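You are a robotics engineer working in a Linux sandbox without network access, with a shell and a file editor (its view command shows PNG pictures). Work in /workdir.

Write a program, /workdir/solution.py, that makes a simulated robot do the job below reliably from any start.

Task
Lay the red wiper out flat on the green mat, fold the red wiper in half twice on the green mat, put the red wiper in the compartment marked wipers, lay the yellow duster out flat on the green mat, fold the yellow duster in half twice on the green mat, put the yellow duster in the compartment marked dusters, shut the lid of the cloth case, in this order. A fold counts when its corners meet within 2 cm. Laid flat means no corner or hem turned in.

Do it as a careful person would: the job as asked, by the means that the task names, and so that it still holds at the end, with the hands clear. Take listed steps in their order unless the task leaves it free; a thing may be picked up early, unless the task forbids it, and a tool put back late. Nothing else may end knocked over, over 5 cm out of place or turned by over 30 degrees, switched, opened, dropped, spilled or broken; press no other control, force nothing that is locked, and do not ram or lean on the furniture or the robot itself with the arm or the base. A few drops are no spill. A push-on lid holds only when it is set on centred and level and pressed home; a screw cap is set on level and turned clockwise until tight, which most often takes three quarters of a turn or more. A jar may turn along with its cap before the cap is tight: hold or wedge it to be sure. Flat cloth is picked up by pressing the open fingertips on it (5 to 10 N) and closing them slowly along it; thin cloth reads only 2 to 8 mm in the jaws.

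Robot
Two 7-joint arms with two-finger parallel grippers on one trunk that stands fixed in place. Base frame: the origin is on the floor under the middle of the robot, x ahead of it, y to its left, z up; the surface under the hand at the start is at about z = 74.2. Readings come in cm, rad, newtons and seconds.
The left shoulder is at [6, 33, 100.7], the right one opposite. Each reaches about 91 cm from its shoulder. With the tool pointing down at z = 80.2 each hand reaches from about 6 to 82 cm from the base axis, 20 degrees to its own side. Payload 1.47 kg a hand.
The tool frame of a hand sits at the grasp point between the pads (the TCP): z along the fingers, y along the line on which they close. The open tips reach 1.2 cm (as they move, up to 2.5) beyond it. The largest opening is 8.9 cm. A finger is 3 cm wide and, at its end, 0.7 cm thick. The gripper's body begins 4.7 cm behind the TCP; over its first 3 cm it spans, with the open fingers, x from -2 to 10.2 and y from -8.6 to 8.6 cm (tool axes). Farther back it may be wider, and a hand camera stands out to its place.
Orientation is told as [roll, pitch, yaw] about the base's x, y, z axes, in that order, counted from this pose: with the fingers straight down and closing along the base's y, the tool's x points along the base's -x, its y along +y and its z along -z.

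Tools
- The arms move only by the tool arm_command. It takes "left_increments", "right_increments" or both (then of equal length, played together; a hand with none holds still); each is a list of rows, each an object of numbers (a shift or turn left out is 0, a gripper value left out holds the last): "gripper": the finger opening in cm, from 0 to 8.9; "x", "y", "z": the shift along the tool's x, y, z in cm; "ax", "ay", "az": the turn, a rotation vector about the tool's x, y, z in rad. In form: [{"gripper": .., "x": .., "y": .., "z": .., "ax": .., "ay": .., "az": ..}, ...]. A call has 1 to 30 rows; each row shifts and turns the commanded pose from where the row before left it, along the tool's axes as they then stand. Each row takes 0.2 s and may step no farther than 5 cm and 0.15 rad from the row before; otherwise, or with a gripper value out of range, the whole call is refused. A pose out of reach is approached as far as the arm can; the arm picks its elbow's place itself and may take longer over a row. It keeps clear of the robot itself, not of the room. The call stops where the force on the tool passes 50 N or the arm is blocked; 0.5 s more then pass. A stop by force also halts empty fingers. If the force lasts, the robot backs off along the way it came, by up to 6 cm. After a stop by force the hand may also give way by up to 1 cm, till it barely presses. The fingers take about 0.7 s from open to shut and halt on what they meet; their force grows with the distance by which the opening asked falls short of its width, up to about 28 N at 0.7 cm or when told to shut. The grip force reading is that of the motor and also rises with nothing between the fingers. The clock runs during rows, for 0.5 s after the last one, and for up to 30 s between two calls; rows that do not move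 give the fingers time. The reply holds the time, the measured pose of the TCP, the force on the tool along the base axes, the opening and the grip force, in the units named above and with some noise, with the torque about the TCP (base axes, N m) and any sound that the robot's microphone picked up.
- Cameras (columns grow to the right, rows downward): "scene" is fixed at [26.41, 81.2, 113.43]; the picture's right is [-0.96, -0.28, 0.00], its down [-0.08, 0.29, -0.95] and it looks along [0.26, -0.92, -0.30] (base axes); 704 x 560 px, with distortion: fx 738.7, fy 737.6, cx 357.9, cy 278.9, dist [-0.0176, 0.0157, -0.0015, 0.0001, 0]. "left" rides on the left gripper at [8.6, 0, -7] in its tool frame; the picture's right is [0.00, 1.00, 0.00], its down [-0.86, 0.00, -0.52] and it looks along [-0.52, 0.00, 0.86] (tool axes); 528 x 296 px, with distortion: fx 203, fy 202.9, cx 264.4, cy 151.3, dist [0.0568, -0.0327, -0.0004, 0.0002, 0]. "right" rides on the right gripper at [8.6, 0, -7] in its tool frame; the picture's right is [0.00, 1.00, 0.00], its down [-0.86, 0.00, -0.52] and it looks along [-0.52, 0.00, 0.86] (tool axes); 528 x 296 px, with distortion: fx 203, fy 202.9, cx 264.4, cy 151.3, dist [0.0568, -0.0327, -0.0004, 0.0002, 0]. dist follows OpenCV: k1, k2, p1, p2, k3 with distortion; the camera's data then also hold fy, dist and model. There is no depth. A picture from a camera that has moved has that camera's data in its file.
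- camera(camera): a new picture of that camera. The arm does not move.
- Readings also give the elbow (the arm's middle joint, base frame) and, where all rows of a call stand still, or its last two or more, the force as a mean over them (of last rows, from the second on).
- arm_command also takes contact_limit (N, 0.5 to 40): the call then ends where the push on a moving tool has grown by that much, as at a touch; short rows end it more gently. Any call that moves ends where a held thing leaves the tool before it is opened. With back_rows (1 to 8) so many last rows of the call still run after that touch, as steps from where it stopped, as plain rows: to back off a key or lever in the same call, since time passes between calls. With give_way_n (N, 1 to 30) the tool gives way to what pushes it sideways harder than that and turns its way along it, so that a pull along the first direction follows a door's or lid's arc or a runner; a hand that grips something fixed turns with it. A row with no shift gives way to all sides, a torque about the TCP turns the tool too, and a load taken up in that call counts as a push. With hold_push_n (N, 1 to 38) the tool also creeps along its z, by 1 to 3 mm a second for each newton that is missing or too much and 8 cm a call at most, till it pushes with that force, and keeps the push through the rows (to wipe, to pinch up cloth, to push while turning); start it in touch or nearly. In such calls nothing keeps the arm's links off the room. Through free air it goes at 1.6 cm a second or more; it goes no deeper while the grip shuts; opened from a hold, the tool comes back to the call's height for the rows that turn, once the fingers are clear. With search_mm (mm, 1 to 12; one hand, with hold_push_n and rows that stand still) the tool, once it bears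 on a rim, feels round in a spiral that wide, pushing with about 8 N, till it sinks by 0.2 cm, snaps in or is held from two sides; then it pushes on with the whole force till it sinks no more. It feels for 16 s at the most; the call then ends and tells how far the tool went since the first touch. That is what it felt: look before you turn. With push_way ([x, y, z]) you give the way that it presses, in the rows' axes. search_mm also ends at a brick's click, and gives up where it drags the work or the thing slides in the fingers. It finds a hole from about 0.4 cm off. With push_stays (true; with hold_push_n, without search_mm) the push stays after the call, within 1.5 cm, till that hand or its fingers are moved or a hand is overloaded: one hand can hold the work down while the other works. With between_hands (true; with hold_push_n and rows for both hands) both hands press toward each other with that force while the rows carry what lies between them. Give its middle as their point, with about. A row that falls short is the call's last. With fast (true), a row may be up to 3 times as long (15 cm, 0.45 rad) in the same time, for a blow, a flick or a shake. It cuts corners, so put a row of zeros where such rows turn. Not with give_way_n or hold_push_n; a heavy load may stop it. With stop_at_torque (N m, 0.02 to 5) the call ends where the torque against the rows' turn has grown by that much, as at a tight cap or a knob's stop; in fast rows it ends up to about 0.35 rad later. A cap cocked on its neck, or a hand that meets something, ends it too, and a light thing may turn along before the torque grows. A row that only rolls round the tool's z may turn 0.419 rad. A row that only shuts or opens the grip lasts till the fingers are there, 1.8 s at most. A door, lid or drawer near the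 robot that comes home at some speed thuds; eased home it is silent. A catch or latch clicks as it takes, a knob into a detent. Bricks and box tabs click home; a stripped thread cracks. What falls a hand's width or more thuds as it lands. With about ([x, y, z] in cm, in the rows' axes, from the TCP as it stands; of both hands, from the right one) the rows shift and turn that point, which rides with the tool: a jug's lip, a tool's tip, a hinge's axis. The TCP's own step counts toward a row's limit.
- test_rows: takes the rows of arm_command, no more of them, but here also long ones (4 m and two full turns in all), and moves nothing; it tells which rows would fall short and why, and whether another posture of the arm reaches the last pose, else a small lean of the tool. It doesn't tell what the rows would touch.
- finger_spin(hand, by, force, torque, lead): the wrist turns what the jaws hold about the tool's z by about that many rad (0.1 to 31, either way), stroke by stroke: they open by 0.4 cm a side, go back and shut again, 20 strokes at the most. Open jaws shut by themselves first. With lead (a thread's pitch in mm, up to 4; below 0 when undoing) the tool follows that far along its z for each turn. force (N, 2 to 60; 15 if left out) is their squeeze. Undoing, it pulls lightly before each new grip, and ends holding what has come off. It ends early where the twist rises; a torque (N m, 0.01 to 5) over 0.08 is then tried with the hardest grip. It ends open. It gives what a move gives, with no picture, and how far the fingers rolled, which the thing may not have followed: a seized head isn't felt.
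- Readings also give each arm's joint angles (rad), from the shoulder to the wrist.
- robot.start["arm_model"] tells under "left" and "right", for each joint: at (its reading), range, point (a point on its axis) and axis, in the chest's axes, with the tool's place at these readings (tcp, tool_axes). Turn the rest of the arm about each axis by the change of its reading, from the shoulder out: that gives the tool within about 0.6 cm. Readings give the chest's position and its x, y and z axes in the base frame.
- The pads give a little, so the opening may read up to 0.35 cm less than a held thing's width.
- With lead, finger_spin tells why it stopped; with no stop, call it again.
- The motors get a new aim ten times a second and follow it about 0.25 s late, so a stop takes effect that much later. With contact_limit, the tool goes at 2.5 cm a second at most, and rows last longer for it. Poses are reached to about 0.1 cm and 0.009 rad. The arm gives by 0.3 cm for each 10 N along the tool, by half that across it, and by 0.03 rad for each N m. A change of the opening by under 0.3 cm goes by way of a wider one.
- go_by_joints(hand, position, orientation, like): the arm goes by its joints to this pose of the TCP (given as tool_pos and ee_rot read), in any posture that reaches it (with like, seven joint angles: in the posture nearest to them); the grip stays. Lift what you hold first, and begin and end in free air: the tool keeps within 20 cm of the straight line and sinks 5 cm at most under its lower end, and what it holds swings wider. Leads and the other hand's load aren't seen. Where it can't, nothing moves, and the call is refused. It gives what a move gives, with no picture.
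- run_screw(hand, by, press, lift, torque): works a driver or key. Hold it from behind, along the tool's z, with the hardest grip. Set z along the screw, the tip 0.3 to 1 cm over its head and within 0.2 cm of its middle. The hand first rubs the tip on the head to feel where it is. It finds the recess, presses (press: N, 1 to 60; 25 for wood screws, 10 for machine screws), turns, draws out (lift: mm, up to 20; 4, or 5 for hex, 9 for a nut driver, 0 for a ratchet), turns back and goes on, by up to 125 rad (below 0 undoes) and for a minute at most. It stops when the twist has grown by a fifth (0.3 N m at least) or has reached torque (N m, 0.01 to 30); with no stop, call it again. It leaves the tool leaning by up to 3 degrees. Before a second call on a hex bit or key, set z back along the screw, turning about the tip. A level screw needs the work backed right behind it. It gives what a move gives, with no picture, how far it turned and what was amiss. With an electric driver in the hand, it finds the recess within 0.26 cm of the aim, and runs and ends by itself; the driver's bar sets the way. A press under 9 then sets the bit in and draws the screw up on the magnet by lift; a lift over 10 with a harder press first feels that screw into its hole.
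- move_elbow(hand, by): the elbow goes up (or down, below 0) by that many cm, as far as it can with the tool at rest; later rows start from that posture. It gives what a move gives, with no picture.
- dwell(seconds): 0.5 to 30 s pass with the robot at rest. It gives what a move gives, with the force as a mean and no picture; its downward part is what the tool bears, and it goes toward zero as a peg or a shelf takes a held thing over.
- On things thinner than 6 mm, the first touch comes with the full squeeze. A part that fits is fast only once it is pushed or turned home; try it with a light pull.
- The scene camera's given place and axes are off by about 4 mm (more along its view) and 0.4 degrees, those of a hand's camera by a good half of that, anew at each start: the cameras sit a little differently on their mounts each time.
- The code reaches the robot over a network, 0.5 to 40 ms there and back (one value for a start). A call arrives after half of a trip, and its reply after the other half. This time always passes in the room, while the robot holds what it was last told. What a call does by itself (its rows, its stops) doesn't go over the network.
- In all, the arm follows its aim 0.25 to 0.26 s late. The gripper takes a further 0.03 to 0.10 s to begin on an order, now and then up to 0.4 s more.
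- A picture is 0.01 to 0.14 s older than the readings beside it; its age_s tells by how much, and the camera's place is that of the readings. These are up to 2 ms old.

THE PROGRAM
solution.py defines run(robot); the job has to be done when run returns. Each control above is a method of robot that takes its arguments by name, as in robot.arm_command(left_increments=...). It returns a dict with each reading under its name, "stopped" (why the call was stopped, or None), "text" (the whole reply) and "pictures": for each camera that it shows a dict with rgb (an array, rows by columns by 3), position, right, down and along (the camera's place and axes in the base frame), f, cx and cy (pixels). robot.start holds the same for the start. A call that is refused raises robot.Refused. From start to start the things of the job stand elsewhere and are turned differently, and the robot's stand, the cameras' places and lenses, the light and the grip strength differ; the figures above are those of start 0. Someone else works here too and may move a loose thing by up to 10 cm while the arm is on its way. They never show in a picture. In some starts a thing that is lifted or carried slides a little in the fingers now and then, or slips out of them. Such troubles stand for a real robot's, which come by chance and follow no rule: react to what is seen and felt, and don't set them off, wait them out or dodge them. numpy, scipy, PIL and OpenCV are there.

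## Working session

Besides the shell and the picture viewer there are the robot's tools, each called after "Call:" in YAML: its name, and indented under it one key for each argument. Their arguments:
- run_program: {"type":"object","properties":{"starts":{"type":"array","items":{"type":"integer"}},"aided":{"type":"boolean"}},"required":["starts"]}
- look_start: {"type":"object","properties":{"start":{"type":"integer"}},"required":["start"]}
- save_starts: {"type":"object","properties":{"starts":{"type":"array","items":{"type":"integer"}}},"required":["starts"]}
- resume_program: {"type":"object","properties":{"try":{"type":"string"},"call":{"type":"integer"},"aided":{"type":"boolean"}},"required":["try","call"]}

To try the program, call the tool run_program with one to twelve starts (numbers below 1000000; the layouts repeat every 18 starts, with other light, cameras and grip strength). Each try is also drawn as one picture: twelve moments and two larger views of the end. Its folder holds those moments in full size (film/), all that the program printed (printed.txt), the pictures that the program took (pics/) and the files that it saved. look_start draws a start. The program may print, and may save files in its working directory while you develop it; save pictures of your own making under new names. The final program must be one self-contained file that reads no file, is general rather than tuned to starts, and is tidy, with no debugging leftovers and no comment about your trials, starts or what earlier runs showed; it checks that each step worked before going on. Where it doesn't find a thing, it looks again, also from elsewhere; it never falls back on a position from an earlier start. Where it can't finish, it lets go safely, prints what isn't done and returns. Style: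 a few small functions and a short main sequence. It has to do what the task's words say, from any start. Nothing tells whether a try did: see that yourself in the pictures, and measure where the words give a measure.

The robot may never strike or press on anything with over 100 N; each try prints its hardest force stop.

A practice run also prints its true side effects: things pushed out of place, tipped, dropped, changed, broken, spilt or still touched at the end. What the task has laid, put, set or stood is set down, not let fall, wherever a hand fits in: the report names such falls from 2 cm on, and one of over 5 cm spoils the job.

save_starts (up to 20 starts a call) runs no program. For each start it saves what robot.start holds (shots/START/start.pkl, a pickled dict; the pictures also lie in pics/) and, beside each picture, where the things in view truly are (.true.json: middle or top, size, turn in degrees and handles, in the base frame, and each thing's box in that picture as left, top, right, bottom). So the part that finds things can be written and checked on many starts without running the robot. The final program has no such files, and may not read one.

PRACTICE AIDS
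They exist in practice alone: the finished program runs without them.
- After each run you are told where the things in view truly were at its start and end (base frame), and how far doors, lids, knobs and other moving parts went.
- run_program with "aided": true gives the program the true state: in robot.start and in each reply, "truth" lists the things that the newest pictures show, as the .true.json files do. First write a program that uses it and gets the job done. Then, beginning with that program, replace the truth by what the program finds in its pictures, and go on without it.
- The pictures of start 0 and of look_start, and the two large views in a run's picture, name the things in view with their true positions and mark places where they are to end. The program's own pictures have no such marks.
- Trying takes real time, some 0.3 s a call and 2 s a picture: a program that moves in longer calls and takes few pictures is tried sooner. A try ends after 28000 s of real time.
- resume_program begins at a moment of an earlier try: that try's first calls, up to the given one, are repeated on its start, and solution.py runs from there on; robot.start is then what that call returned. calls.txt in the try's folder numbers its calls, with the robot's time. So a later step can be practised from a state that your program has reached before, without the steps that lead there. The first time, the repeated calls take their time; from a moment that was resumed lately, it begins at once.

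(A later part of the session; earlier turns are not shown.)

Call:
run_program:
  starts: [0,1,2,3,4,7,8,9,10,13,14,15]
  aided: true

```text
start 0: the program ran to its end; ended at 1272 s after 586 calls; force stops 0; side effects: none; picture: runs/029_start0/film.png
truly, at the start (base frame, cm): red wiper middle [48.5, 18.7, 75.9]; green mat top [58.7, -14.0, 74.2], turned -90.0 degrees; compartment marked wipers top [71.9, -22.1, 74.6], turned 113.0 degrees; yellow duster middle [67.9, 23.5, 76.0]; compartment marked dusters top [54.5, -29.7, 74.6], turned 113.0 degrees; cloth case lid middle [57.8, -13.5, 88.9], turned to 110.0 degrees (shut 0.0, open 110.0); cloth case middle [63.2, -25.9, 76.4], turned 113.0 degrees
truly, at the end (base frame, cm): red wiper middle [48.5, 18.7, 76.0]; green mat top [58.7, -14.0, 74.2], turned -90.0 degrees; compartment marked wipers top [44.9, -42.4, 74.6], turned 0.0 degrees; yellow duster middle [46.0, -21.2, 75.8]; compartment marked dusters top [44.9, -23.4, 74.6], turned 0.0 degrees; cloth case lid middle [58.4, -32.9, 88.9], turned to 110.0 degrees (shut 0.0, open 110.0); cloth case middle [44.9, -32.9, 76.4], turned 0.0 degrees
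truly, parts that move: cloth case lid turns from 0 (shut) to 110 (open) degrees: 110 at the start, 110 to 110 on the way, 110 at the end

start 1: the program ran to its end; ended at 1031 s after 470 calls; force stops 0; side effects: wc wiper is still touched; picture: runs/029_start1/film.png
truly, at the start (base frame, cm): red wiper middle [43.1, 23.7, 76.0]; green mat top [53.8, -9.0, 74.2], turned -90.0 degrees; compartment marked wipers top [41.0, -49.5, 74.5], turned -8.0 degrees; yellow duster middle [67.2, 27.4, 75.8]; compartment marked dusters top [43.6, -30.7, 74.6], turned -8.0 degrees; cloth case lid middle [55.7, -42.0, 88.8], turned to 110.0 degrees (shut 0.0, open 110.0); cloth case middle [42.3, -40.1, 76.4], turned -8.0 degrees
truly, at the end (base frame, cm): red wiper middle [57.1, 0.4, 75.9]; green mat top [53.8, -9.0, 74.2], turned -90.0 degrees; yellow duster middle [67.2, 27.4, 75.8]; probe fixture leaflet middle [61.9, 21.0, 52.3], turned -90.0 degrees
truly, parts that move: cloth case lid turns from 0 (shut) to 110 (open) degrees: 110 at the start, 110 to 110 on the way, 110 at the end

start 2: the program ran to its end; ended at 997 s after 450 calls; force stops 0; side effects: none; picture: runs/029_start2/film.png
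truly, at the start (base frame, cm): red wiper middle [30.3, 44.1, 76.2]; green mat top [43.8, 11.0, 74.2], turned -90.0 degrees; compartment marked wipers top [43.7, -28.5, 74.4], turned -106.0 degrees; yellow duster middle [58.2, 44.0, 76.0]; compartment marked dusters top [61.9, -33.7, 74.4], turned -106.0 degrees; cloth case middle [52.8, -31.1, 76.2], turned -106.0 degrees
truly, at the end (base frame, cm): red wiper middle [30.3, 44.1, 76.2]; green mat top [43.8, 11.0, 74.2], turned -90.0 degrees; compartment marked wipers top [45.0, -29.9, 74.5], turned 0.0 degrees; yellow duster middle [44.6, -9.7, 75.7]; compartment marked dusters top [45.0, -10.9, 74.6], turned 0.0 degrees; cloth case lid middle [58.5, -20.4, 88.8], turned to 110.0 degrees (shut 0.0, open 110.0)
truly, parts that move: cloth case lid turns from 0 (shut) to 110 (open) degrees: 110 at the start, 110 to 110 on the way, 110 at the end

start 3: the program ran to its end; ended at 1122 s after 498 calls; force stops 0; side effects: wc wiper is still touched; picture: runs/029_start3/film.png
truly, at the start (base frame, cm): red wiper middle [33.7, 24.1, 76.1]; green mat top [43.8, -14.0, 74.2], turned -90.0 degrees; compartment marked wipers top [40.0, -30.2, 74.6], turned -28.0 degrees; yellow duster middle [56.7, 27.2, 75.5]; compartment marked dusters top [49.0, -13.5, 74.6], turned -28.0 degrees; cloth case lid middle [56.4, -28.3, 88.9], turned to 110.0 degrees (shut 0.0, open 110.0); cloth case middle [44.5, -21.9, 76.4], turned -28.0 degrees
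truly, at the end (base frame, cm): red wiper middle [55.1, -8.2, 75.1]; green mat top [43.8, -14.0, 74.2], turned -90.0 degrees; yellow duster middle [56.7, 27.2, 75.5]; cloth case middle [41.7, -60.4, 76.2], turned -90.0 degrees
truly, parts that move: cloth case lid turns from 0 (shut) to 110 (open) degrees: 110 at the start, 110 to 110 on the way, 110 at the end

start 4: the program ran to its end; ended at 983 s after 437 calls; force stops 0; side effects: none; picture: runs/029_start4/film.png
truly, at the start (base frame, cm): red wiper middle [41.8, 29.9, 76.0]; green mat top [53.8, -9.0, 74.2], turned -90.0 degrees; compartment marked wipers top [63.1, -26.8, 74.6], turned -155.0 degrees; yellow duster middle [64.9, 25.8, 76.0]; compartment marked dusters top [71.1, -44.0, 74.5], turned -155.0 degrees; cloth case lid middle [54.9, -41.2, 88.8], turned to 110.0 degrees (shut 0.0, open 110.0); cloth case middle [67.1, -35.4, 76.4], turned -155.0 degrees
truly, at the end (base frame, cm): red wiper middle [41.8, 29.9, 76.0]; green mat top [53.8, -9.0, 74.2], turned -90.0 degrees; compartment marked wipers top [42.3, -55.8, 74.4], turned -90.0 degrees; yellow duster middle [54.4, -5.0, 74.4]; compartment marked dusters top [61.3, -55.8, 74.4], turned -90.0 degrees; cloth case lid middle [51.8, -69.3, 88.7], turned to 110.0 degrees (shut 0.0, open 110.0); cloth case middle [51.8, -55.8, 76.2], turned -90.0 degrees
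truly, parts that move: cloth case lid turns from 0 (shut) to 110 (open) degrees: 110 at the start, 110 to 110 on the way, 110 at the end

start 7: the program ran to its end; ended at 1071 s after 476 calls; force stops 0; side effects: none; picture: runs/029_start7/film.png
truly, at the start (base frame, cm): red wiper middle [39.5, 33.1, 75.9]; green mat top [48.8, -4.0, 74.2], turned -90.0 degrees; compartment marked wipers top [62.7, -32.1, 74.6], turned 154.0 degrees; yellow duster middle [61.4, 27.5, 76.0]; compartment marked dusters top [54.3, -49.2, 74.5], turned 154.0 degrees; cloth case lid middle [46.3, -34.8, 88.8], turned to 110.0 degrees (shut 0.0, open 110.0); cloth case middle [58.5, -40.7, 76.4], turned 154.0 degrees
truly, at the end (base frame, cm): red wiper middle [45.3, -13.4, 75.3]; green mat top [48.8, -4.0, 74.2], turned -90.0 degrees; compartment marked wipers top [45.2, -13.4, 74.6], turned 180.0 degrees; yellow duster middle [61.4, 27.5, 76.0]; compartment marked dusters top [45.1, -32.4, 74.6], turned 180.0 degrees; cloth case lid middle [31.6, -22.9, 88.9], turned to 110.0 degrees (shut 0.0, open 110.0); cloth case middle [45.1, -22.9, 76.4], turned 180.0 degrees
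truly, parts that move: cloth case lid turns from 0 (shut) to 110 (open) degrees: 110 at the start, 110 to 110 on the way, 110 at the end

start 8: the program ran to its end; ended at 1148 s after 534 calls; force stops 0; side effects: none; picture: runs/029_start8/film.png
truly, at the start (base frame, cm): red wiper middle [35.8, 27.7, 75.9]; green mat top [48.8, -9.0, 74.2], turned -90.0 degrees; compartment marked wipers top [46.6, -35.9, 74.6], turned 5.0 degrees; yellow duster middle [60.5, 26.7, 76.1]; compartment marked dusters top [45.0, -16.9, 74.6], turned 5.0 degrees; cloth case lid middle [59.3, -25.2, 88.9], turned to 110.0 degrees (shut 0.0, open 110.0); cloth case middle [45.8, -26.4, 76.4], turned 5.0 degrees
truly, at the end (base frame, cm): red wiper middle [35.8, 27.7, 75.9]; green mat top [48.8, -9.0, 74.2], turned -90.0 degrees; compartment marked wipers top [37.3, -55.7, 74.4], turned -90.0 degrees; yellow duster middle [47.7, 1.9, 74.7]; compartment marked dusters top [56.3, -55.8, 74.4], turned -90.0 degrees
truly, parts that move: cloth case lid turns from 0 (shut) to 110 (open) degrees: 110 at the start, 110 to 110 on the way, 110 at the end

start 9: the program ran to its end; ended at 1272 s after 572 calls; force stops 0; side effects: none; picture: runs/029_start9/film.png
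truly, at the start (base frame, cm): red wiper middle [45.4, 18.0, 75.9]; green mat top [58.8, -14.0, 74.2], turned -90.0 degrees; compartment marked wipers top [72.1, -13.6, 74.6], turned -167.0 degrees; yellow duster middle [67.2, 21.4, 75.8]; compartment marked dusters top [76.5, -32.0, 74.6], turned -167.0 degrees; cloth case lid middle [61.1, -25.9, 88.9], turned to 110.0 degrees (shut 0.0, open 110.0); cloth case middle [74.3, -22.8, 76.4], turned -167.0 degrees
truly, at the end (base frame, cm): red wiper middle [47.8, -3.2, 74.8]; green mat top [58.8, -14.0, 74.2], turned -90.0 degrees; compartment marked wipers top [47.0, -61.3, 74.4], turned -90.0 degrees; yellow duster middle [67.2, 21.4, 75.8]; compartment marked dusters top [66.0, -61.3, 74.4], turned -90.0 degrees
truly, parts that move: cloth case lid turns from 0 (shut) to 110 (open) degrees: 110 at the start, 110 to 110 on the way, 110 at the end

start 10: the program ran to its end; ended at 147 s after 61 calls; force stops 0; side effects: none; picture: runs/029_start10/film.png
truly, at the start (base frame, cm): red wiper middle [41.6, 31.8, 75.6]; green mat top [53.7, -4.0, 74.2], turned -90.0 degrees; compartment marked wipers top [54.9, -18.3, 74.6], turned 29.0 degrees; yellow duster middle [63.4, 32.0, 75.8]; compartment marked dusters top [45.7, -1.7, 74.6], turned 29.0 degrees; cloth case lid middle [62.2, -3.5, 88.9], turned to 110.0 degrees (shut 0.0, open 110.0); cloth case middle [50.3, -10.0, 76.4], turned 29.0 degrees
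truly, at the end (base frame, cm): red wiper middle [41.6, 31.8, 75.6]; green mat top [53.7, -4.0, 74.2], turned -90.0 degrees; compartment marked wipers top [44.1, -40.1, 74.5], turned -72.0 degrees; yellow duster middle [63.4, 32.0, 75.8]; compartment marked dusters top [62.2, -34.4, 74.5], turned -72.0 degrees; cloth case middle [53.2, -37.3, 76.4], turned -72.0 degrees; cloth case lid middle [57.3, -50.3, 88.6], turned to 110.0 degrees (shut 0.0, open 110.0)
truly, parts that move: cloth case lid turns from 0 (shut) to 110 (open) degrees: 110 at the start, 110 to 110 on the way, 110 at the end
^^^^^^^^^^^^^^^^^^^^^^^^^^^^^^^^^^^^^^^^^^^
  File "solution.py", line 259, in command
    raise Trouble(f"a move was stopped ({self.state['stopped']})")
<run_path>.Trouble: a move was stopped (stopped in row 17 (right hand): the held thing left the tool; the commanded pose is now the measured one)

start 13: the program ran to its end; ended at 1103 s after 497 calls; force stops 0; side effects: wc wiper is still touched; picture: runs/029_start13/film.png
truly, at the start (base frame, cm): red wiper middle [46.0, 31.0, 76.0]; green mat top [58.8, -4.0, 74.2], turned -90.0 degrees; compartment marked wipers top [62.7, -48.6, 74.5], turned 7.0 degrees; yellow duster middle [68.6, 36.2, 75.8]; compartment marked dusters top [60.4, -29.7, 74.6], turned 7.0 degrees; cloth case lid middle [75.0, -37.6, 88.8], turned to 110.0 degrees (shut 0.0, open 110.0); cloth case middle [61.5, -39.2, 76.4], turned 7.0 degrees
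truly, at the end (base frame, cm): red wiper middle [65.6, -2.6, 75.2]; green mat top [58.8, -4.0, 74.2], turned -90.0 degrees; compartment marked wipers top [47.2, -50.3, 74.4], turned -90.0 degrees; yellow duster middle [68.6, 36.2, 75.8]; compartment marked dusters top [66.2, -50.3, 74.4], turned -90.0 degrees; cloth case middle [56.7, -50.3, 76.2], turned -90.0 degrees
truly, parts that move: cloth case lid turns from 0 (shut) to 110 (open) degrees: 110 at the start, 110 to 110 on the way, 110 at the end

start 14: the program ran to its end; ended at 1087 s after 504 calls; force stops 0; side effects: none; picture: runs/029_start14/film.png
truly, at the start (base frame, cm): red wiper middle [40.0, 35.6, 76.2]; green mat top [53.7, 1.0, 74.2], turned -90.0 degrees; compartment marked wipers top [73.5, -45.7, 74.4], turned 72.0 degrees; yellow duster middle [67.6, 38.7, 75.8]; compartment marked dusters top [55.4, -39.9, 74.4], turned 72.0 degrees; cloth case lid middle [68.5, -29.9, 88.7], turned to 110.0 degrees (shut 0.0, open 110.0)
truly, at the end (base frame, cm): red wiper middle [40.0, 35.6, 76.2]; green mat top [53.7, 1.0, 74.2], turned -90.0 degrees; compartment marked wipers top [45.0, -30.8, 74.5], turned 0.0 degrees; yellow duster middle [45.4, -11.9, 75.8]; compartment marked dusters top [45.0, -11.8, 74.7], turned 0.0 degrees; cloth case lid middle [58.5, -21.5, 88.8], turned to 110.0 degrees (shut 0.0, open 110.0); cloth case middle [45.0, -21.3, 76.4], turned 0.0 degrees
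truly, parts that move: cloth case lid turns from 0 (shut) to 110 (open) degrees: 110 at the start, 110 to 110 on the way, 110 at the end

start 15: the program ran to its end; ended at 1047 s after 459 calls; force stops 1, the hardest at 50 N; side effects: wc wiper is still touched; picture: runs/029_start15/film.png
truly, at the start (base frame, cm): red wiper middle [35.9, 26.4, 76.0]; compartment marked wipers top [56.3, -14.2, 74.6], turned 174.0 degrees; yellow duster middle [56.9, 20.0, 75.8]; compartment marked dusters top [54.3, -33.1, 74.6], turned 174.0 degrees; cloth case lid middle [41.9, -22.2, 88.9], turned to 110.0 degrees (shut 0.0, open 110.0); cloth case middle [55.3, -23.7, 76.4], turned 174.0 degrees
truly, at the end (base frame, cm): red wiper middle [44.2, -16.2, 74.8]; green mat top [48.8, -14.0, 74.2], turned -90.0 degrees; yellow duster middle [56.9, 20.0, 75.7]
truly, parts that move: cloth case lid turns from 0 (shut) to 110 (open) degrees: 110 at the start, 110 to 110 on the way, 110 at the end
```

```bash
cd /workdir; ls runs | grep 029; python3 dev/ev.py 029; ls runs/029_start0/pics | wc -l
```

```text
029_start0
029_start1
029_start10
029_start13
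029_start14
029_start15
029_start2
029_start3
029_start4
029_start7
029_start8
029_start9
0 #145 t324 S1.60 sk-0.03 [14.8 14.9 30.2 30.3] |2 L2.1:0.41 J0.2/0.36 [15.4 15.9 15.2 15.0]
0 #424 t939 Y200.2 sk-0.95 [14.8 14.8 30.2 30.2] |2 L2.2:0.41 J0.22/0.0 FAILED a hand has no cloth
0 #494 t1086 B00 sk-1.18 [14.7 14.9 30.1 29.8] |2 L2.05:0.27 J0.19/0.4 [15.8 16.1 15.1 14.8] |S [15.6 16.1 14.9 14.8] T0.72/0.3 [15.8 14.8 15.1 16.1] FAILED the packet does not lie within its com
1 #272 t602 Y200.2 sk-0.52 [14.5 14.6 30.3 29.7] |2 L2.2:0.31 FAILED a move was stopped (stopped in row 3 (
1 #340 t746 B00 sk0.46 [14.5 14.7 29.4 29.4] |2 L2.13:0.23 J0.2/0.29 [16.2 14.5 15.0 14.7]
2 #100 t218 B00 sk1.12 [14.8 14.9 30.1 29.9] |2 L2.1:0.0 FAILED a hand has no cloth
2 #157 t354 Y300.32 sk1.68 [14.7 14.9 30.6 29.7] |2 L2.0:0.87 J0.17/0.27 [15.3 15.8 14.5 14.6]
2 #355 t805 S1.60 sk-1.14 [14.7 14.6 30.2 29.7] |2 L1.93:0.29 J0.21/0.31 [16.2 15.2 15.2 14.7] |S [16.0 15.2 15.2 14.7] T0.41/0.76 [14.5 12.2 15.8 12.7] FAILED the packet's corners do not meet
3 #180 t412 Y300.32 sk-0.21 [14.7 14.3 29.5 29.6] |2 L1.9:0.41 J0.19/0.53 [15.2 14.9 15.2 14.5]
3 #409 t923 S1.60 sk-0.58 [14.8 14.6 29.6 29.1] |2 L2.11:0.21 J0.19/0.25 [16.7 14.5 20.0 15.0] FAILED the packet's corners do not meet
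4 #95 t213 S1.60 sk-0.43 [14.5 14.8 30.5 29.5] |2 L2.3:0.51 J0.2/0.38 [15.8 15.7 14.8 14.2]
4 #316 t716 Y200.2 sk-1.23 [14.8 14.4 29.5 29.5] |2 L2.05:0.33 J0.21/0.27 [15.8 14.5 15.5 17.8] FAILED the packet's corners do not meet
4 #428 t964 B00 sk0.97 FAILED a move was stopped (stopped in row 6 (
7 #151 t332 Y200.2 sk0.76 [14.8 14.6 29.9 29.6] |2 L1.95:0.31 J0.25/0.45 [15.8 15.6 15.3 15.0]
7 #323 t730 B00 sk0.11 [14.1 14.6 29.7 29.6] |2 L2.15:0.01 FAILED a hand has no cloth
7 #388 t876 Y300.32 sk1.18 [14.3 14.6 30.1 29.8] |2 L1.85:0.43 J0.21/0.62 [15.5 15.0 14.9 15.2] |S [15.2 15.0 14.9 15.1] T0.46/0.56 [15.2 14.9 15.1 15.1]
8 #112 t250 B00 sk-0.18 [14.7 14.8 29.8 29.9] |2 L1.9:0.34 J0.21/0.45 [15.0 15.4 14.7 14.5]
8 #243 t532 Y300.32 sk-0.26 [14.8 14.9 29.7 29.7] |2 L1.9:0.32 J0.22/0.45 [15.1 14.9 14.6 14.7]
8 #408 t889 S1.60 sk1.00 [14.7 14.7 29.9 29.8] |2 L2.08:0.33 FAILED the right arm fell short
8 #483 t1044 Y200.2 sk-1.53 [14.9 14.8 30.2 29.9] |2 L2.17:0.37 J0.79/0.43 [15.2 15.3 14.4 15.0]
9 #124 t279 Y300.32 sk-0.50 [14.8 14.5 29.5 29.7] |2 L1.9:0.27 J0.18/0.47 [13.8 13.4 13.8 15.2]
9 #510 t1137 S1.60 sk0.20 FAILED a move was stopped (stopped in row 6 (
9 #521 t1160 S1.60 sk0.14 [14.7 14.7 30.5 29.6] |2 L2.45:0.26 J0.2/0.43 [13.9 14.8 15.2 14.5]
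13 #98 t221 Y200.2 sk0.17 [14.4 14.4 29.8 29.6] |2 L2.4:0.59 J0.21/0.41 [14.0 14.9 14.8 14.9]
13 #323 t718 B00 sk1.22 [14.4 14.4 29.9 29.8] |2 L2.28:0.01 FAILED a hand has no cloth
13 #408 t917 Y300.32 sk-1.02 [14.5 14.6 30.0 29.2] |2 L2.13:1.05 J0.25/0.99 [17.5 14.4 15.7 15.8] FAILED the packet's corners do not meet
14 #291 t647 B00 sk-1.11 [15.1 15.0 30.3 29.6] |2 L1.9:0.3 J0.26/0.48 [15.7 15.2 15.1 14.6]
14 #415 t912 Y300.32 sk-0.43 [14.6 14.9 30.6 29.6] |2 L1.83:0.32 J0.67/0.4 [15.3 16.4 15.4 15.2] |S [15.2 16.2 15.4 15.1] T0.48/0.41 [15.3 14.9 15.2 15.2]
15 #87 t201 Y300.32 sk-0.97 [14.7 14.6 30.4 29.7] |2 L2.5:0.3 J0.17/0.42 [13.0 14.5 17.7 15.1] FAILED the packet's corners do not meet
178
```

```bash
cd /workdir; cut -c1-260 runs/029_start10/log.txt | sed 's/ q=\[[^]]*\] ez=[0-9]*//g' | head -110 | cut -c1-200
```

```text
#1 t=0.7 real=1  l:[54.63,36.43,99.91] f=[0.2,0.1,0.4] w=8.87 r:[46.18,-3.12,98.21] f=[0.2,-0.1,0.0] w=8.87 
#2 t=2.0 real=2  l:[54.56,36.43,108.14] f=[0.7,-0.5,0.3] w=8.87 r:[46.16,-3.06,108.19] f=[-0.1,-0.5,-0.5] w=8.87 
#3 t=7.4 real=9  l:[48.09,49.99,110.31] f=[-0.5,-0.4,1.2] w=8.87 
#4 t=9.5 real=11 go_by_joints l:[48.04,49.98,110.16] f=[1.1,0.0,0.4] w=8.87 
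#5 t=14.8 real=16  r:[47.96,-52.02,110.26] f=[-0.5,0.2,-0.4] w=8.87 
#6 t=18.4 real=19  l:[47.99,50.02,110.19] f=[-0.6,-0.3,0.2] w=8.87 r:[58.5,-4.92,118.57] f=[0.1,-0.2,1.3] w=8.87 
#7 pic pics/009_right.png [58.5, -4.92, 118.57, 3.14, 0.35, -0.01] 8.87
#8 t=21.2 real=23  l:[48.01,49.95,110.2] f=[1.0,-0.6,-0.9] w=8.87 r:[58.38,-35.2,118.66] f=[-0.5,-0.6,-0.8] w=8.87 
#9 pic pics/012_right.png [58.38, -35.2, 118.66, 3.15, 0.35, 0.01] 8.87
== find_mat [53.9, -3.8]
== fit_case [50.28, -9.9, 0.51, 1.92] [[50.3, -10.0, 76.4], 29.0]
#10 t=25.1 real=29  l:[47.96,50.03,110.22] f=[-0.2,0.0,0.2] w=8.87 r:[48.8,-9.87,114.65] f=[-0.5,0.3,-0.9] w=8.87 
#11 pic pics/014_right.png [48.8, -9.87, 114.65, 3.14, 0.35, -0.0] 8.87
== fit_case [50.67, -9.39, 0.5, 1.92] [[50.3, -10.0, 76.4], 29.0]
>> carry_case
#12 t=33.1 real=36  l:[47.94,50.03,110.24] f=[0.2,-0.6,0.7] w=2.75 r:[52.37,-8.44,104.29] f=[-0.7,0.2,-0.4] w=2.75 
#13 t=34.6 real=38  l:[47.93,50.06,110.23] f=[0.5,0.2,1.0] w=2.75 r:[52.53,-8.42,84.65] f=[0.5,0.8,-0.3] w=2.75 
#14 pic pics/018_right.png [52.53, -8.42, 84.65, 6.78, -0.0, 0.0] 2.75
#15 t=37.9 real=42  r:[52.34,-8.41,78.45] f=[-0.1,0.0,0.1] w=2.75 
#16 t=39.0 real=43  r:[52.51,-8.74,78.43] f=[0.8,-4.6,-0.5] w=0.3 
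#17 t=39.9 real=45  r:[52.24,-8.29,80.51] f=[0.0,1.1,0.2] w=0.3 
PRINT move_case: the case has not come up with the hand; trying again
#18 t=41.0 real=46  r:[52.25,-8.3,80.51] f=[-1.5,1.9,1.7] w=0.3 stopped in row 1 (right hand): the force on the tool changed by as much as was asked; the commanded pose now l
#19 t=42.0 real=47  l:[47.96,50.05,110.23] f=[0.2,-0.1,0.3] w=2.75 r:[52.32,-8.44,80.53] f=[-0.1,-1.1,0.0] w=2.48 
#20 t=44.1 real=48  l:[47.96,50.05,110.23] f=[0.3,0.4,0.4] w=2.75 r:[52.27,-8.47,108.28] f=[-0.5,0.0,0.6] w=2.48 
#21 t=50.2 real=53  r:[48.0,-51.97,110.18] f=[-0.8,0.6,0.0] w=2.48 
#22 t=53.3 real=56  l:[47.96,50.03,110.23] f=[0.0,-0.4,0.3] w=2.75 r:[48.98,-9.48,114.46] f=[-0.1,0.4,-0.5] w=2.48 
#23 t=54.4 real=57  r:[48.97,-9.48,114.45] f=[0.2,0.2,-0.2] w=8.89 
#24 pic pics/031_right.png [48.97, -9.48, 114.45, 3.15, 0.35, 0.0] 8.89
== fit_case [50.14, -9.23, 0.51, 1.92] [[49.7, -9.8, 76.4], 29.0]
>> carry_case
#25 t=62.4 real=65  l:[47.95,50.05,110.23] f=[-0.5,0.2,0.1] w=2.75 r:[51.87,-8.17,104.4] f=[-0.5,0.3,0.4] w=2.76 
#26 t=64.0 real=67  l:[47.96,50.05,110.23] f=[-0.2,0.3,-0.4] w=2.75 r:[51.87,-8.23,84.6] f=[1.4,0.1,0.9] w=2.76 
#27 pic pics/035_right.png [51.87, -8.23, 84.6, 6.79, 0.0, -0.0] 2.76
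#28 t=67.3 real=71  r:[51.89,-8.32,78.63] f=[-1.1,0.3,0.6] w=2.76 
#29 t=68.4 real=72  r:[52.05,-8.38,78.71] f=[1.3,-2.9,0.1] w=0.31 
#30 t=70.1 real=75  r:[51.99,-8.34,80.69] f=[-0.1,0.1,-11.3] w=0.31 
#31 t=72.6 real=77  r:[53.33,-29.23,80.53] f=[0.4,-1.0,-0.1] w=0.0 stopped in row 11 (right hand): the held thing left the tool; the commanded pose is now the measured one
PRINT move_case: a move was stopped (stopped in row 11 (right hand): the held thing left the tool; the commanded pose is now the measured one); trying again
#32 t=74.5 real=79  l:[47.95,50.07,110.19] f=[0.2,0.5,-0.1] w=2.75 r:[53.29,-28.94,80.56] f=[0.0,-0.3,-0.1] w=2.46 
#33 t=76.4 real=81  l:[47.95,50.06,110.18] f=[0.4,-0.3,0.5] w=2.75 r:[53.15,-28.92,108.13] f=[0.3,-0.7,0.3] w=2.46 
#34 t=82.1 real=85  r:[47.86,-51.99,110.22] f=[0.3,-0.6,0.9] w=2.46 
#35 t=85.2 real=89 go_by_joints r:[48.0,-51.97,110.19] f=[0.2,0.4,0.5] w=2.46 
#36 t=88.3 real=91  l:[47.99,49.95,110.21] f=[0.1,0.0,-0.4] w=2.75 r:[48.44,-9.29,114.83] f=[-0.4,0.6,0.6] w=2.46 
#37 t=89.6 real=93  r:[48.42,-9.29,114.83] f=[0.5,-0.5,-0.2] w=8.89 
#38 pic pics/050_right.png [48.42, -9.29, 114.83, 3.14, 0.35, -0.0] 8.89
== fit_case [50.49, -18.6, 0.34, 1.92] [[50.1, -19.1, 76.4], 20.0]
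>> carry_case
#39 t=98.7 real=103  l:[47.99,49.97,110.2] f=[-0.5,0.6,0.3] w=2.75 r:[52.29,-17.97,100.27] f=[-0.8,-0.2,0.4] w=2.75 
#40 t=100.0 real=105  l:[47.98,49.99,110.2] f=[-0.3,0.2,0.1] w=2.75 r:[52.41,-17.92,84.55] f=[-0.1,1.0,0.5] w=2.75 
#41 pic pics/054_right.png [52.41, -17.92, 84.55, 6.62, -0.0, 0.0] 2.75
#42 t=103.3 real=109  r:[52.43,-18.02,78.64] f=[-0.3,-0.3,-0.2] w=2.75 
#43 t=104.4 real=110  r:[52.47,-18.16,78.63] f=[1.0,-3.1,-0.5] w=0.31 
#44 t=106.1 real=113  r:[52.48,-17.94,80.66] f=[0.1,-0.4,-11.6] w=0.28 
#45 t=109.5 real=118  r:[53.75,-38.77,80.87] f=[-0.1,0.6,1.5] w=0.0 stopped in row 15 (right hand): the held thing left the tool; the commanded pose is now the measured one
PRINT move_case: a move was stopped (stopped in row 15 (right hand): the held thing left the tool; the commanded pose is now the measured one); trying again
#46 t=110.7 real=119  l:[47.99,49.97,110.2] f=[0.1,-0.1,0.4] w=2.75 r:[53.76,-38.8,80.91] f=[-0.9,-1.4,1.4] w=2.48 
#47 t=112.7 real=121  l:[47.98,49.98,110.2] f=[0.0,-0.2,0.0] w=2.75 r:[53.6,-38.72,108.08] f=[0.3,0.0,-0.2] w=2.48 
#48 t=117.4 real=126  r:[48.11,-52.08,110.25] f=[0.3,-0.6,0.3] w=2.48 
#49 t=119.8 real=129 go_by_joints r:[48.05,-51.98,110.29] f=[0.3,-0.5,0.2] w=2.48 
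#50 t=122.4 real=131  l:[47.99,49.98,110.2] f=[-0.3,0.3,0.0] w=2.75 r:[48.62,-18.56,114.62] f=[0.6,0.0,0.7] w=2.48 
#51 t=123.7 real=133  r:[48.6,-18.54,114.62] f=[-0.3,-0.5,0.4] w=8.89 
#52 pic pics/069_right.png [48.6, -18.54, 114.62, 3.14, 0.35, 0.0] 8.89
== fit_case [51.49, -38.02, 6.33, 1.92] [[51.1, -38.2, 76.4], 3.0]
#53 t=127.1 real=137  l:[47.96,50.03,110.21] f=[-1.0,0.6,0.1] w=2.75 r:[49.83,-38.07,114.73] f=[-0.2,-0.2,-0.6] w=8.89 
#54 pic pics/071_right.png [49.83, -38.07, 114.73, 3.14, 0.35, -0.0] 8.89
== fit_case [51.27, -37.7, 0.04, 1.92] [[51.1, -38.2, 76.4], 3.0]
>> carry_case
#55 t=135.9 real=147  l:[48.01,49.99,110.2] f=[-0.2,0.2,-0.9] w=2.75 r:[53.26,-37.72,92.56] f=[-0.2,0.0,-1.1] w=2.76 
#56 t=137.6 real=149  l:[48.01,49.99,110.19] f=[-0.5,0.1,0.0] w=2.75 r:[53.27,-37.64,84.66] f=[-1.4,-0.2,0.2] w=2.76 
#57 pic pics/075_right.png [53.27, -37.64, 84.66, 6.32, -0.0, 0.0] 2.76
#58 t=140.9 real=153  r:[53.3,-37.69,78.61] f=[0.0,-0.4,-0.2] w=2.76 
#59 t=142.0 real=154  r:[53.31,-38.01,78.58] f=[1.5,-5.2,-0.4] w=0.29 
#60 t=142.9 real=155  r:[53.29,-37.65,80.63] f=[0.3,0.1,-9.6] w=0.29 
#61 t=146.8 real=160  r:[52.95,-44.36,80.47] f=[0.7,-1.1,-0.6] w=0.0 stopped in row 17 (right hand): the held thing left the tool; the commanded pose is now the measured one
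CRASH Traceback (most recent call last):
  File "solution.py", line 1259, in run
    try: (experiment if 'experiment' in globals() else _run)(robot)
         ~~~~~~~~~~~~~~~~~~~~~~~~~~~~~~~~~~~~~~~~~~~~~~~~~~~^^^^^^^
  File "solution.py", line 1276, in experiment
    park_case(rig, mat, case)
    ~~~~~~~~~^^^^^^^^^^^^^^^^
  File "solution.py", line 1140, in park_case
    persist(rig, move_case, mat, case, np.array([*(mat - [2, 47]), -np.pi / 2]))
    ~~~~~~~^^^^^^^^^^^^^^^^^^^^^^^^^^^^^^^^^^^^^^^^^^^^^^^^^^^^^^^^^^^^^^^^^^^^^
  File "solution.py", line 340, in persist
    return step(rig, *arguments)
  File "solution.py", line 530, in move_case
    carry_case(rig, case, goal, np.array([max(mat[0], 50), mat[1] - 35]))
    ~~~~~~~~~~^^^^^^^^^^^^^^^^^^^^^^^^^^^^^^^^^^^^^^^^^^^^^^^^^^^^^^^^^^^
  File "solution.py", line 1231, in g
    out = f(*a, **k)
  File "solution.py", line 515, in carry_case
    rig.move({"right": [shifted(p, z=2.0) for p in stops]}, 12)
    ~~~~~~~~^^^^^^^^^^^^^^^^^^^^^^^^^^^^^^^^^^^^^^^^^^^^^^^^^^^
  File "solution.py", line 272, in move
    if not self.command({h: [row_between(a, b, grip) for a, b in zip(t, t[1:])] for h, t in tracks.items()}, **options):
           ~~~~~~~~~~~~^^^^^^^^^^^^^^^^^^^^^^^^^^^^^^^^^^^^^^^^^^^^^^^^^^^^^^^^^^^^^^^^^^^^^^^^^^^^^^^^^^^^^^^^^^^^^^^^
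  File "solution.py", line 259, in command
    raise Trouble(f"a move was stopped ({self.state['stopped']})")
<run_path>.Trouble: a move was stopped (stopped in row 17 (right hand): the held thing left the tool; the commanded pose is now the measured one)
```

```bash
cd /workdir; python3 dev/cy.py 029 C0; cp dev/m.png dev/m1.png; python3 dev/cy.py 029 P0
```

```text
(no output)
```

View /workdir/dev/m.png

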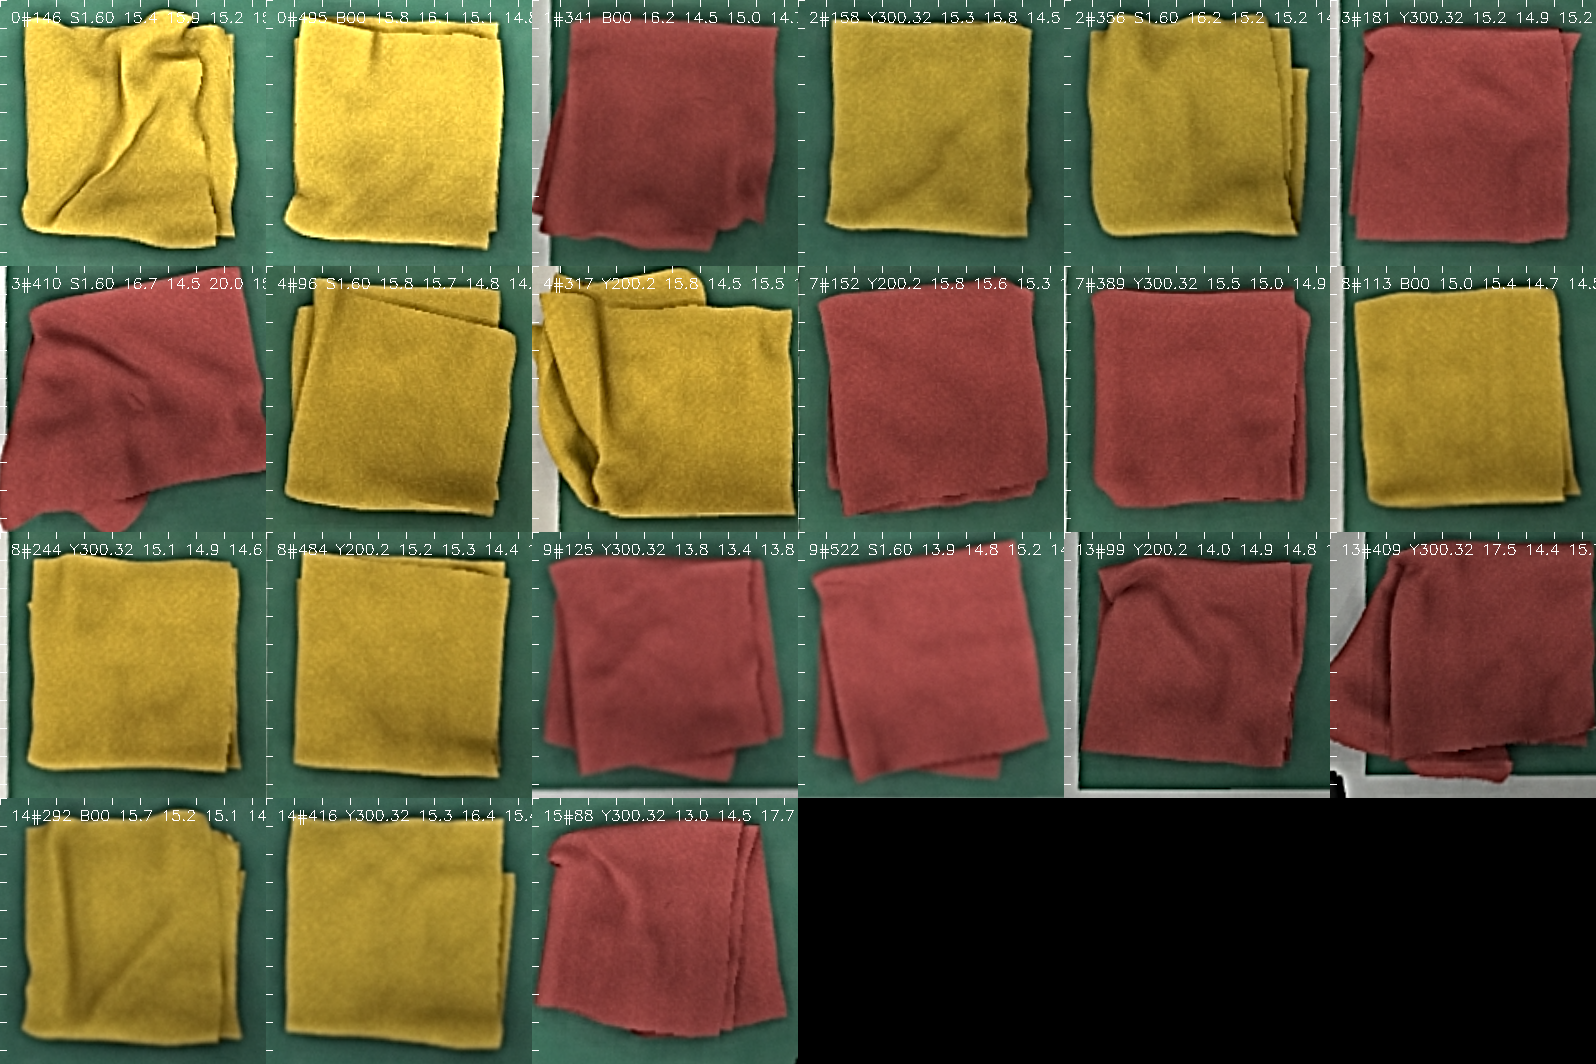

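View /workdir/dev/m1.png

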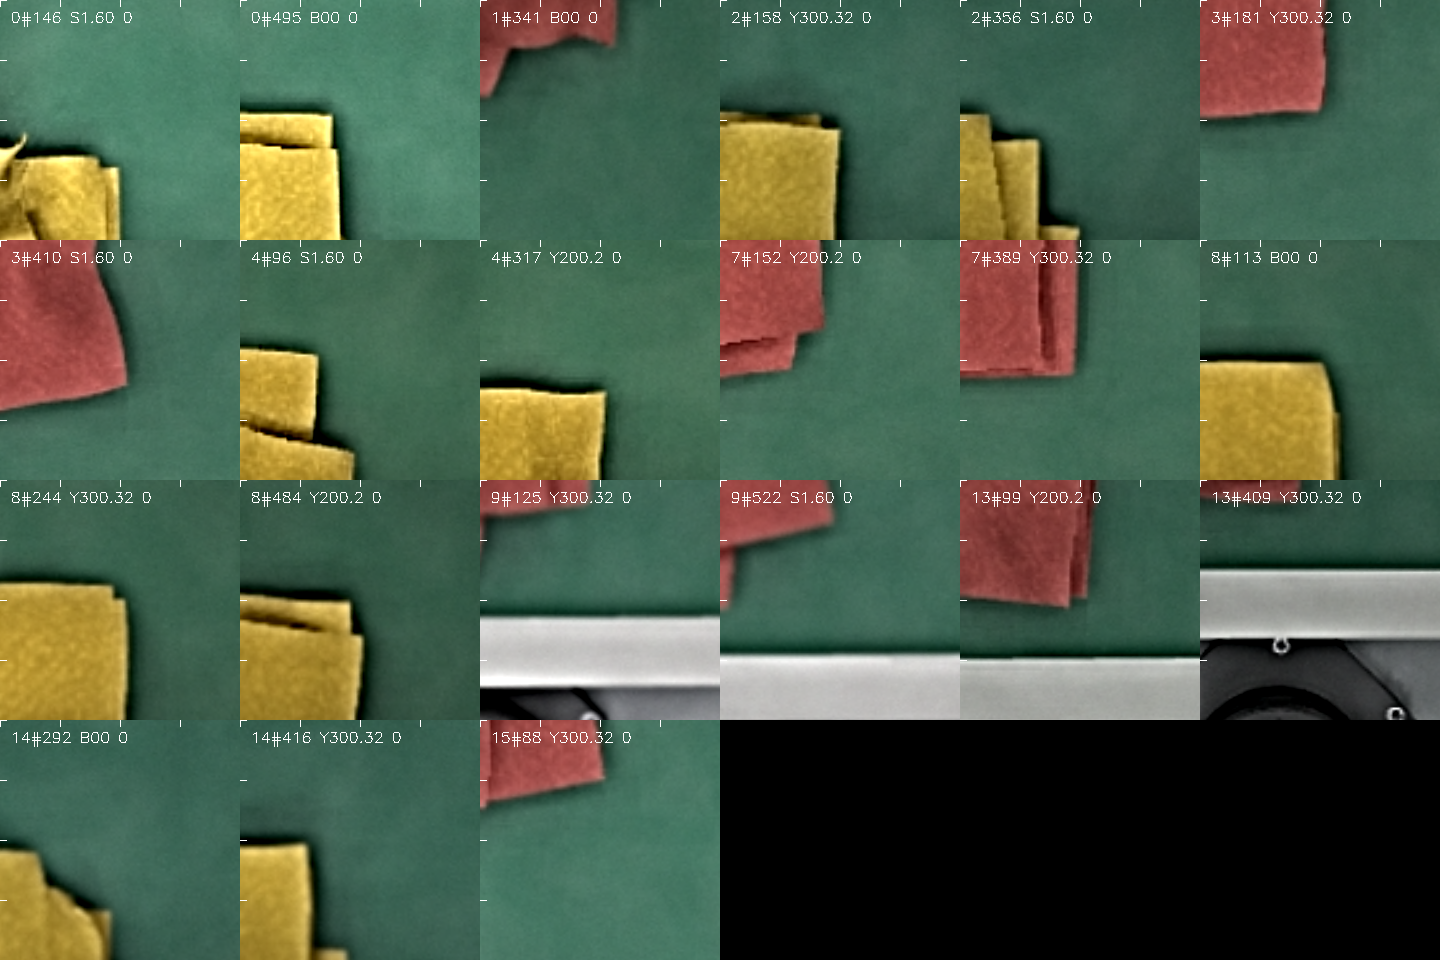

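```bash
cd /workdir; python3 dev/cy.py 029 Hpbdm 2#158 3#181 7#389 8#244 9#125 13#409 14#416 15#88; cp dev/m.png dev/m1.png; python3 dev/cy.py 029 Hpbdm Y2
```

```text
(no output)
```

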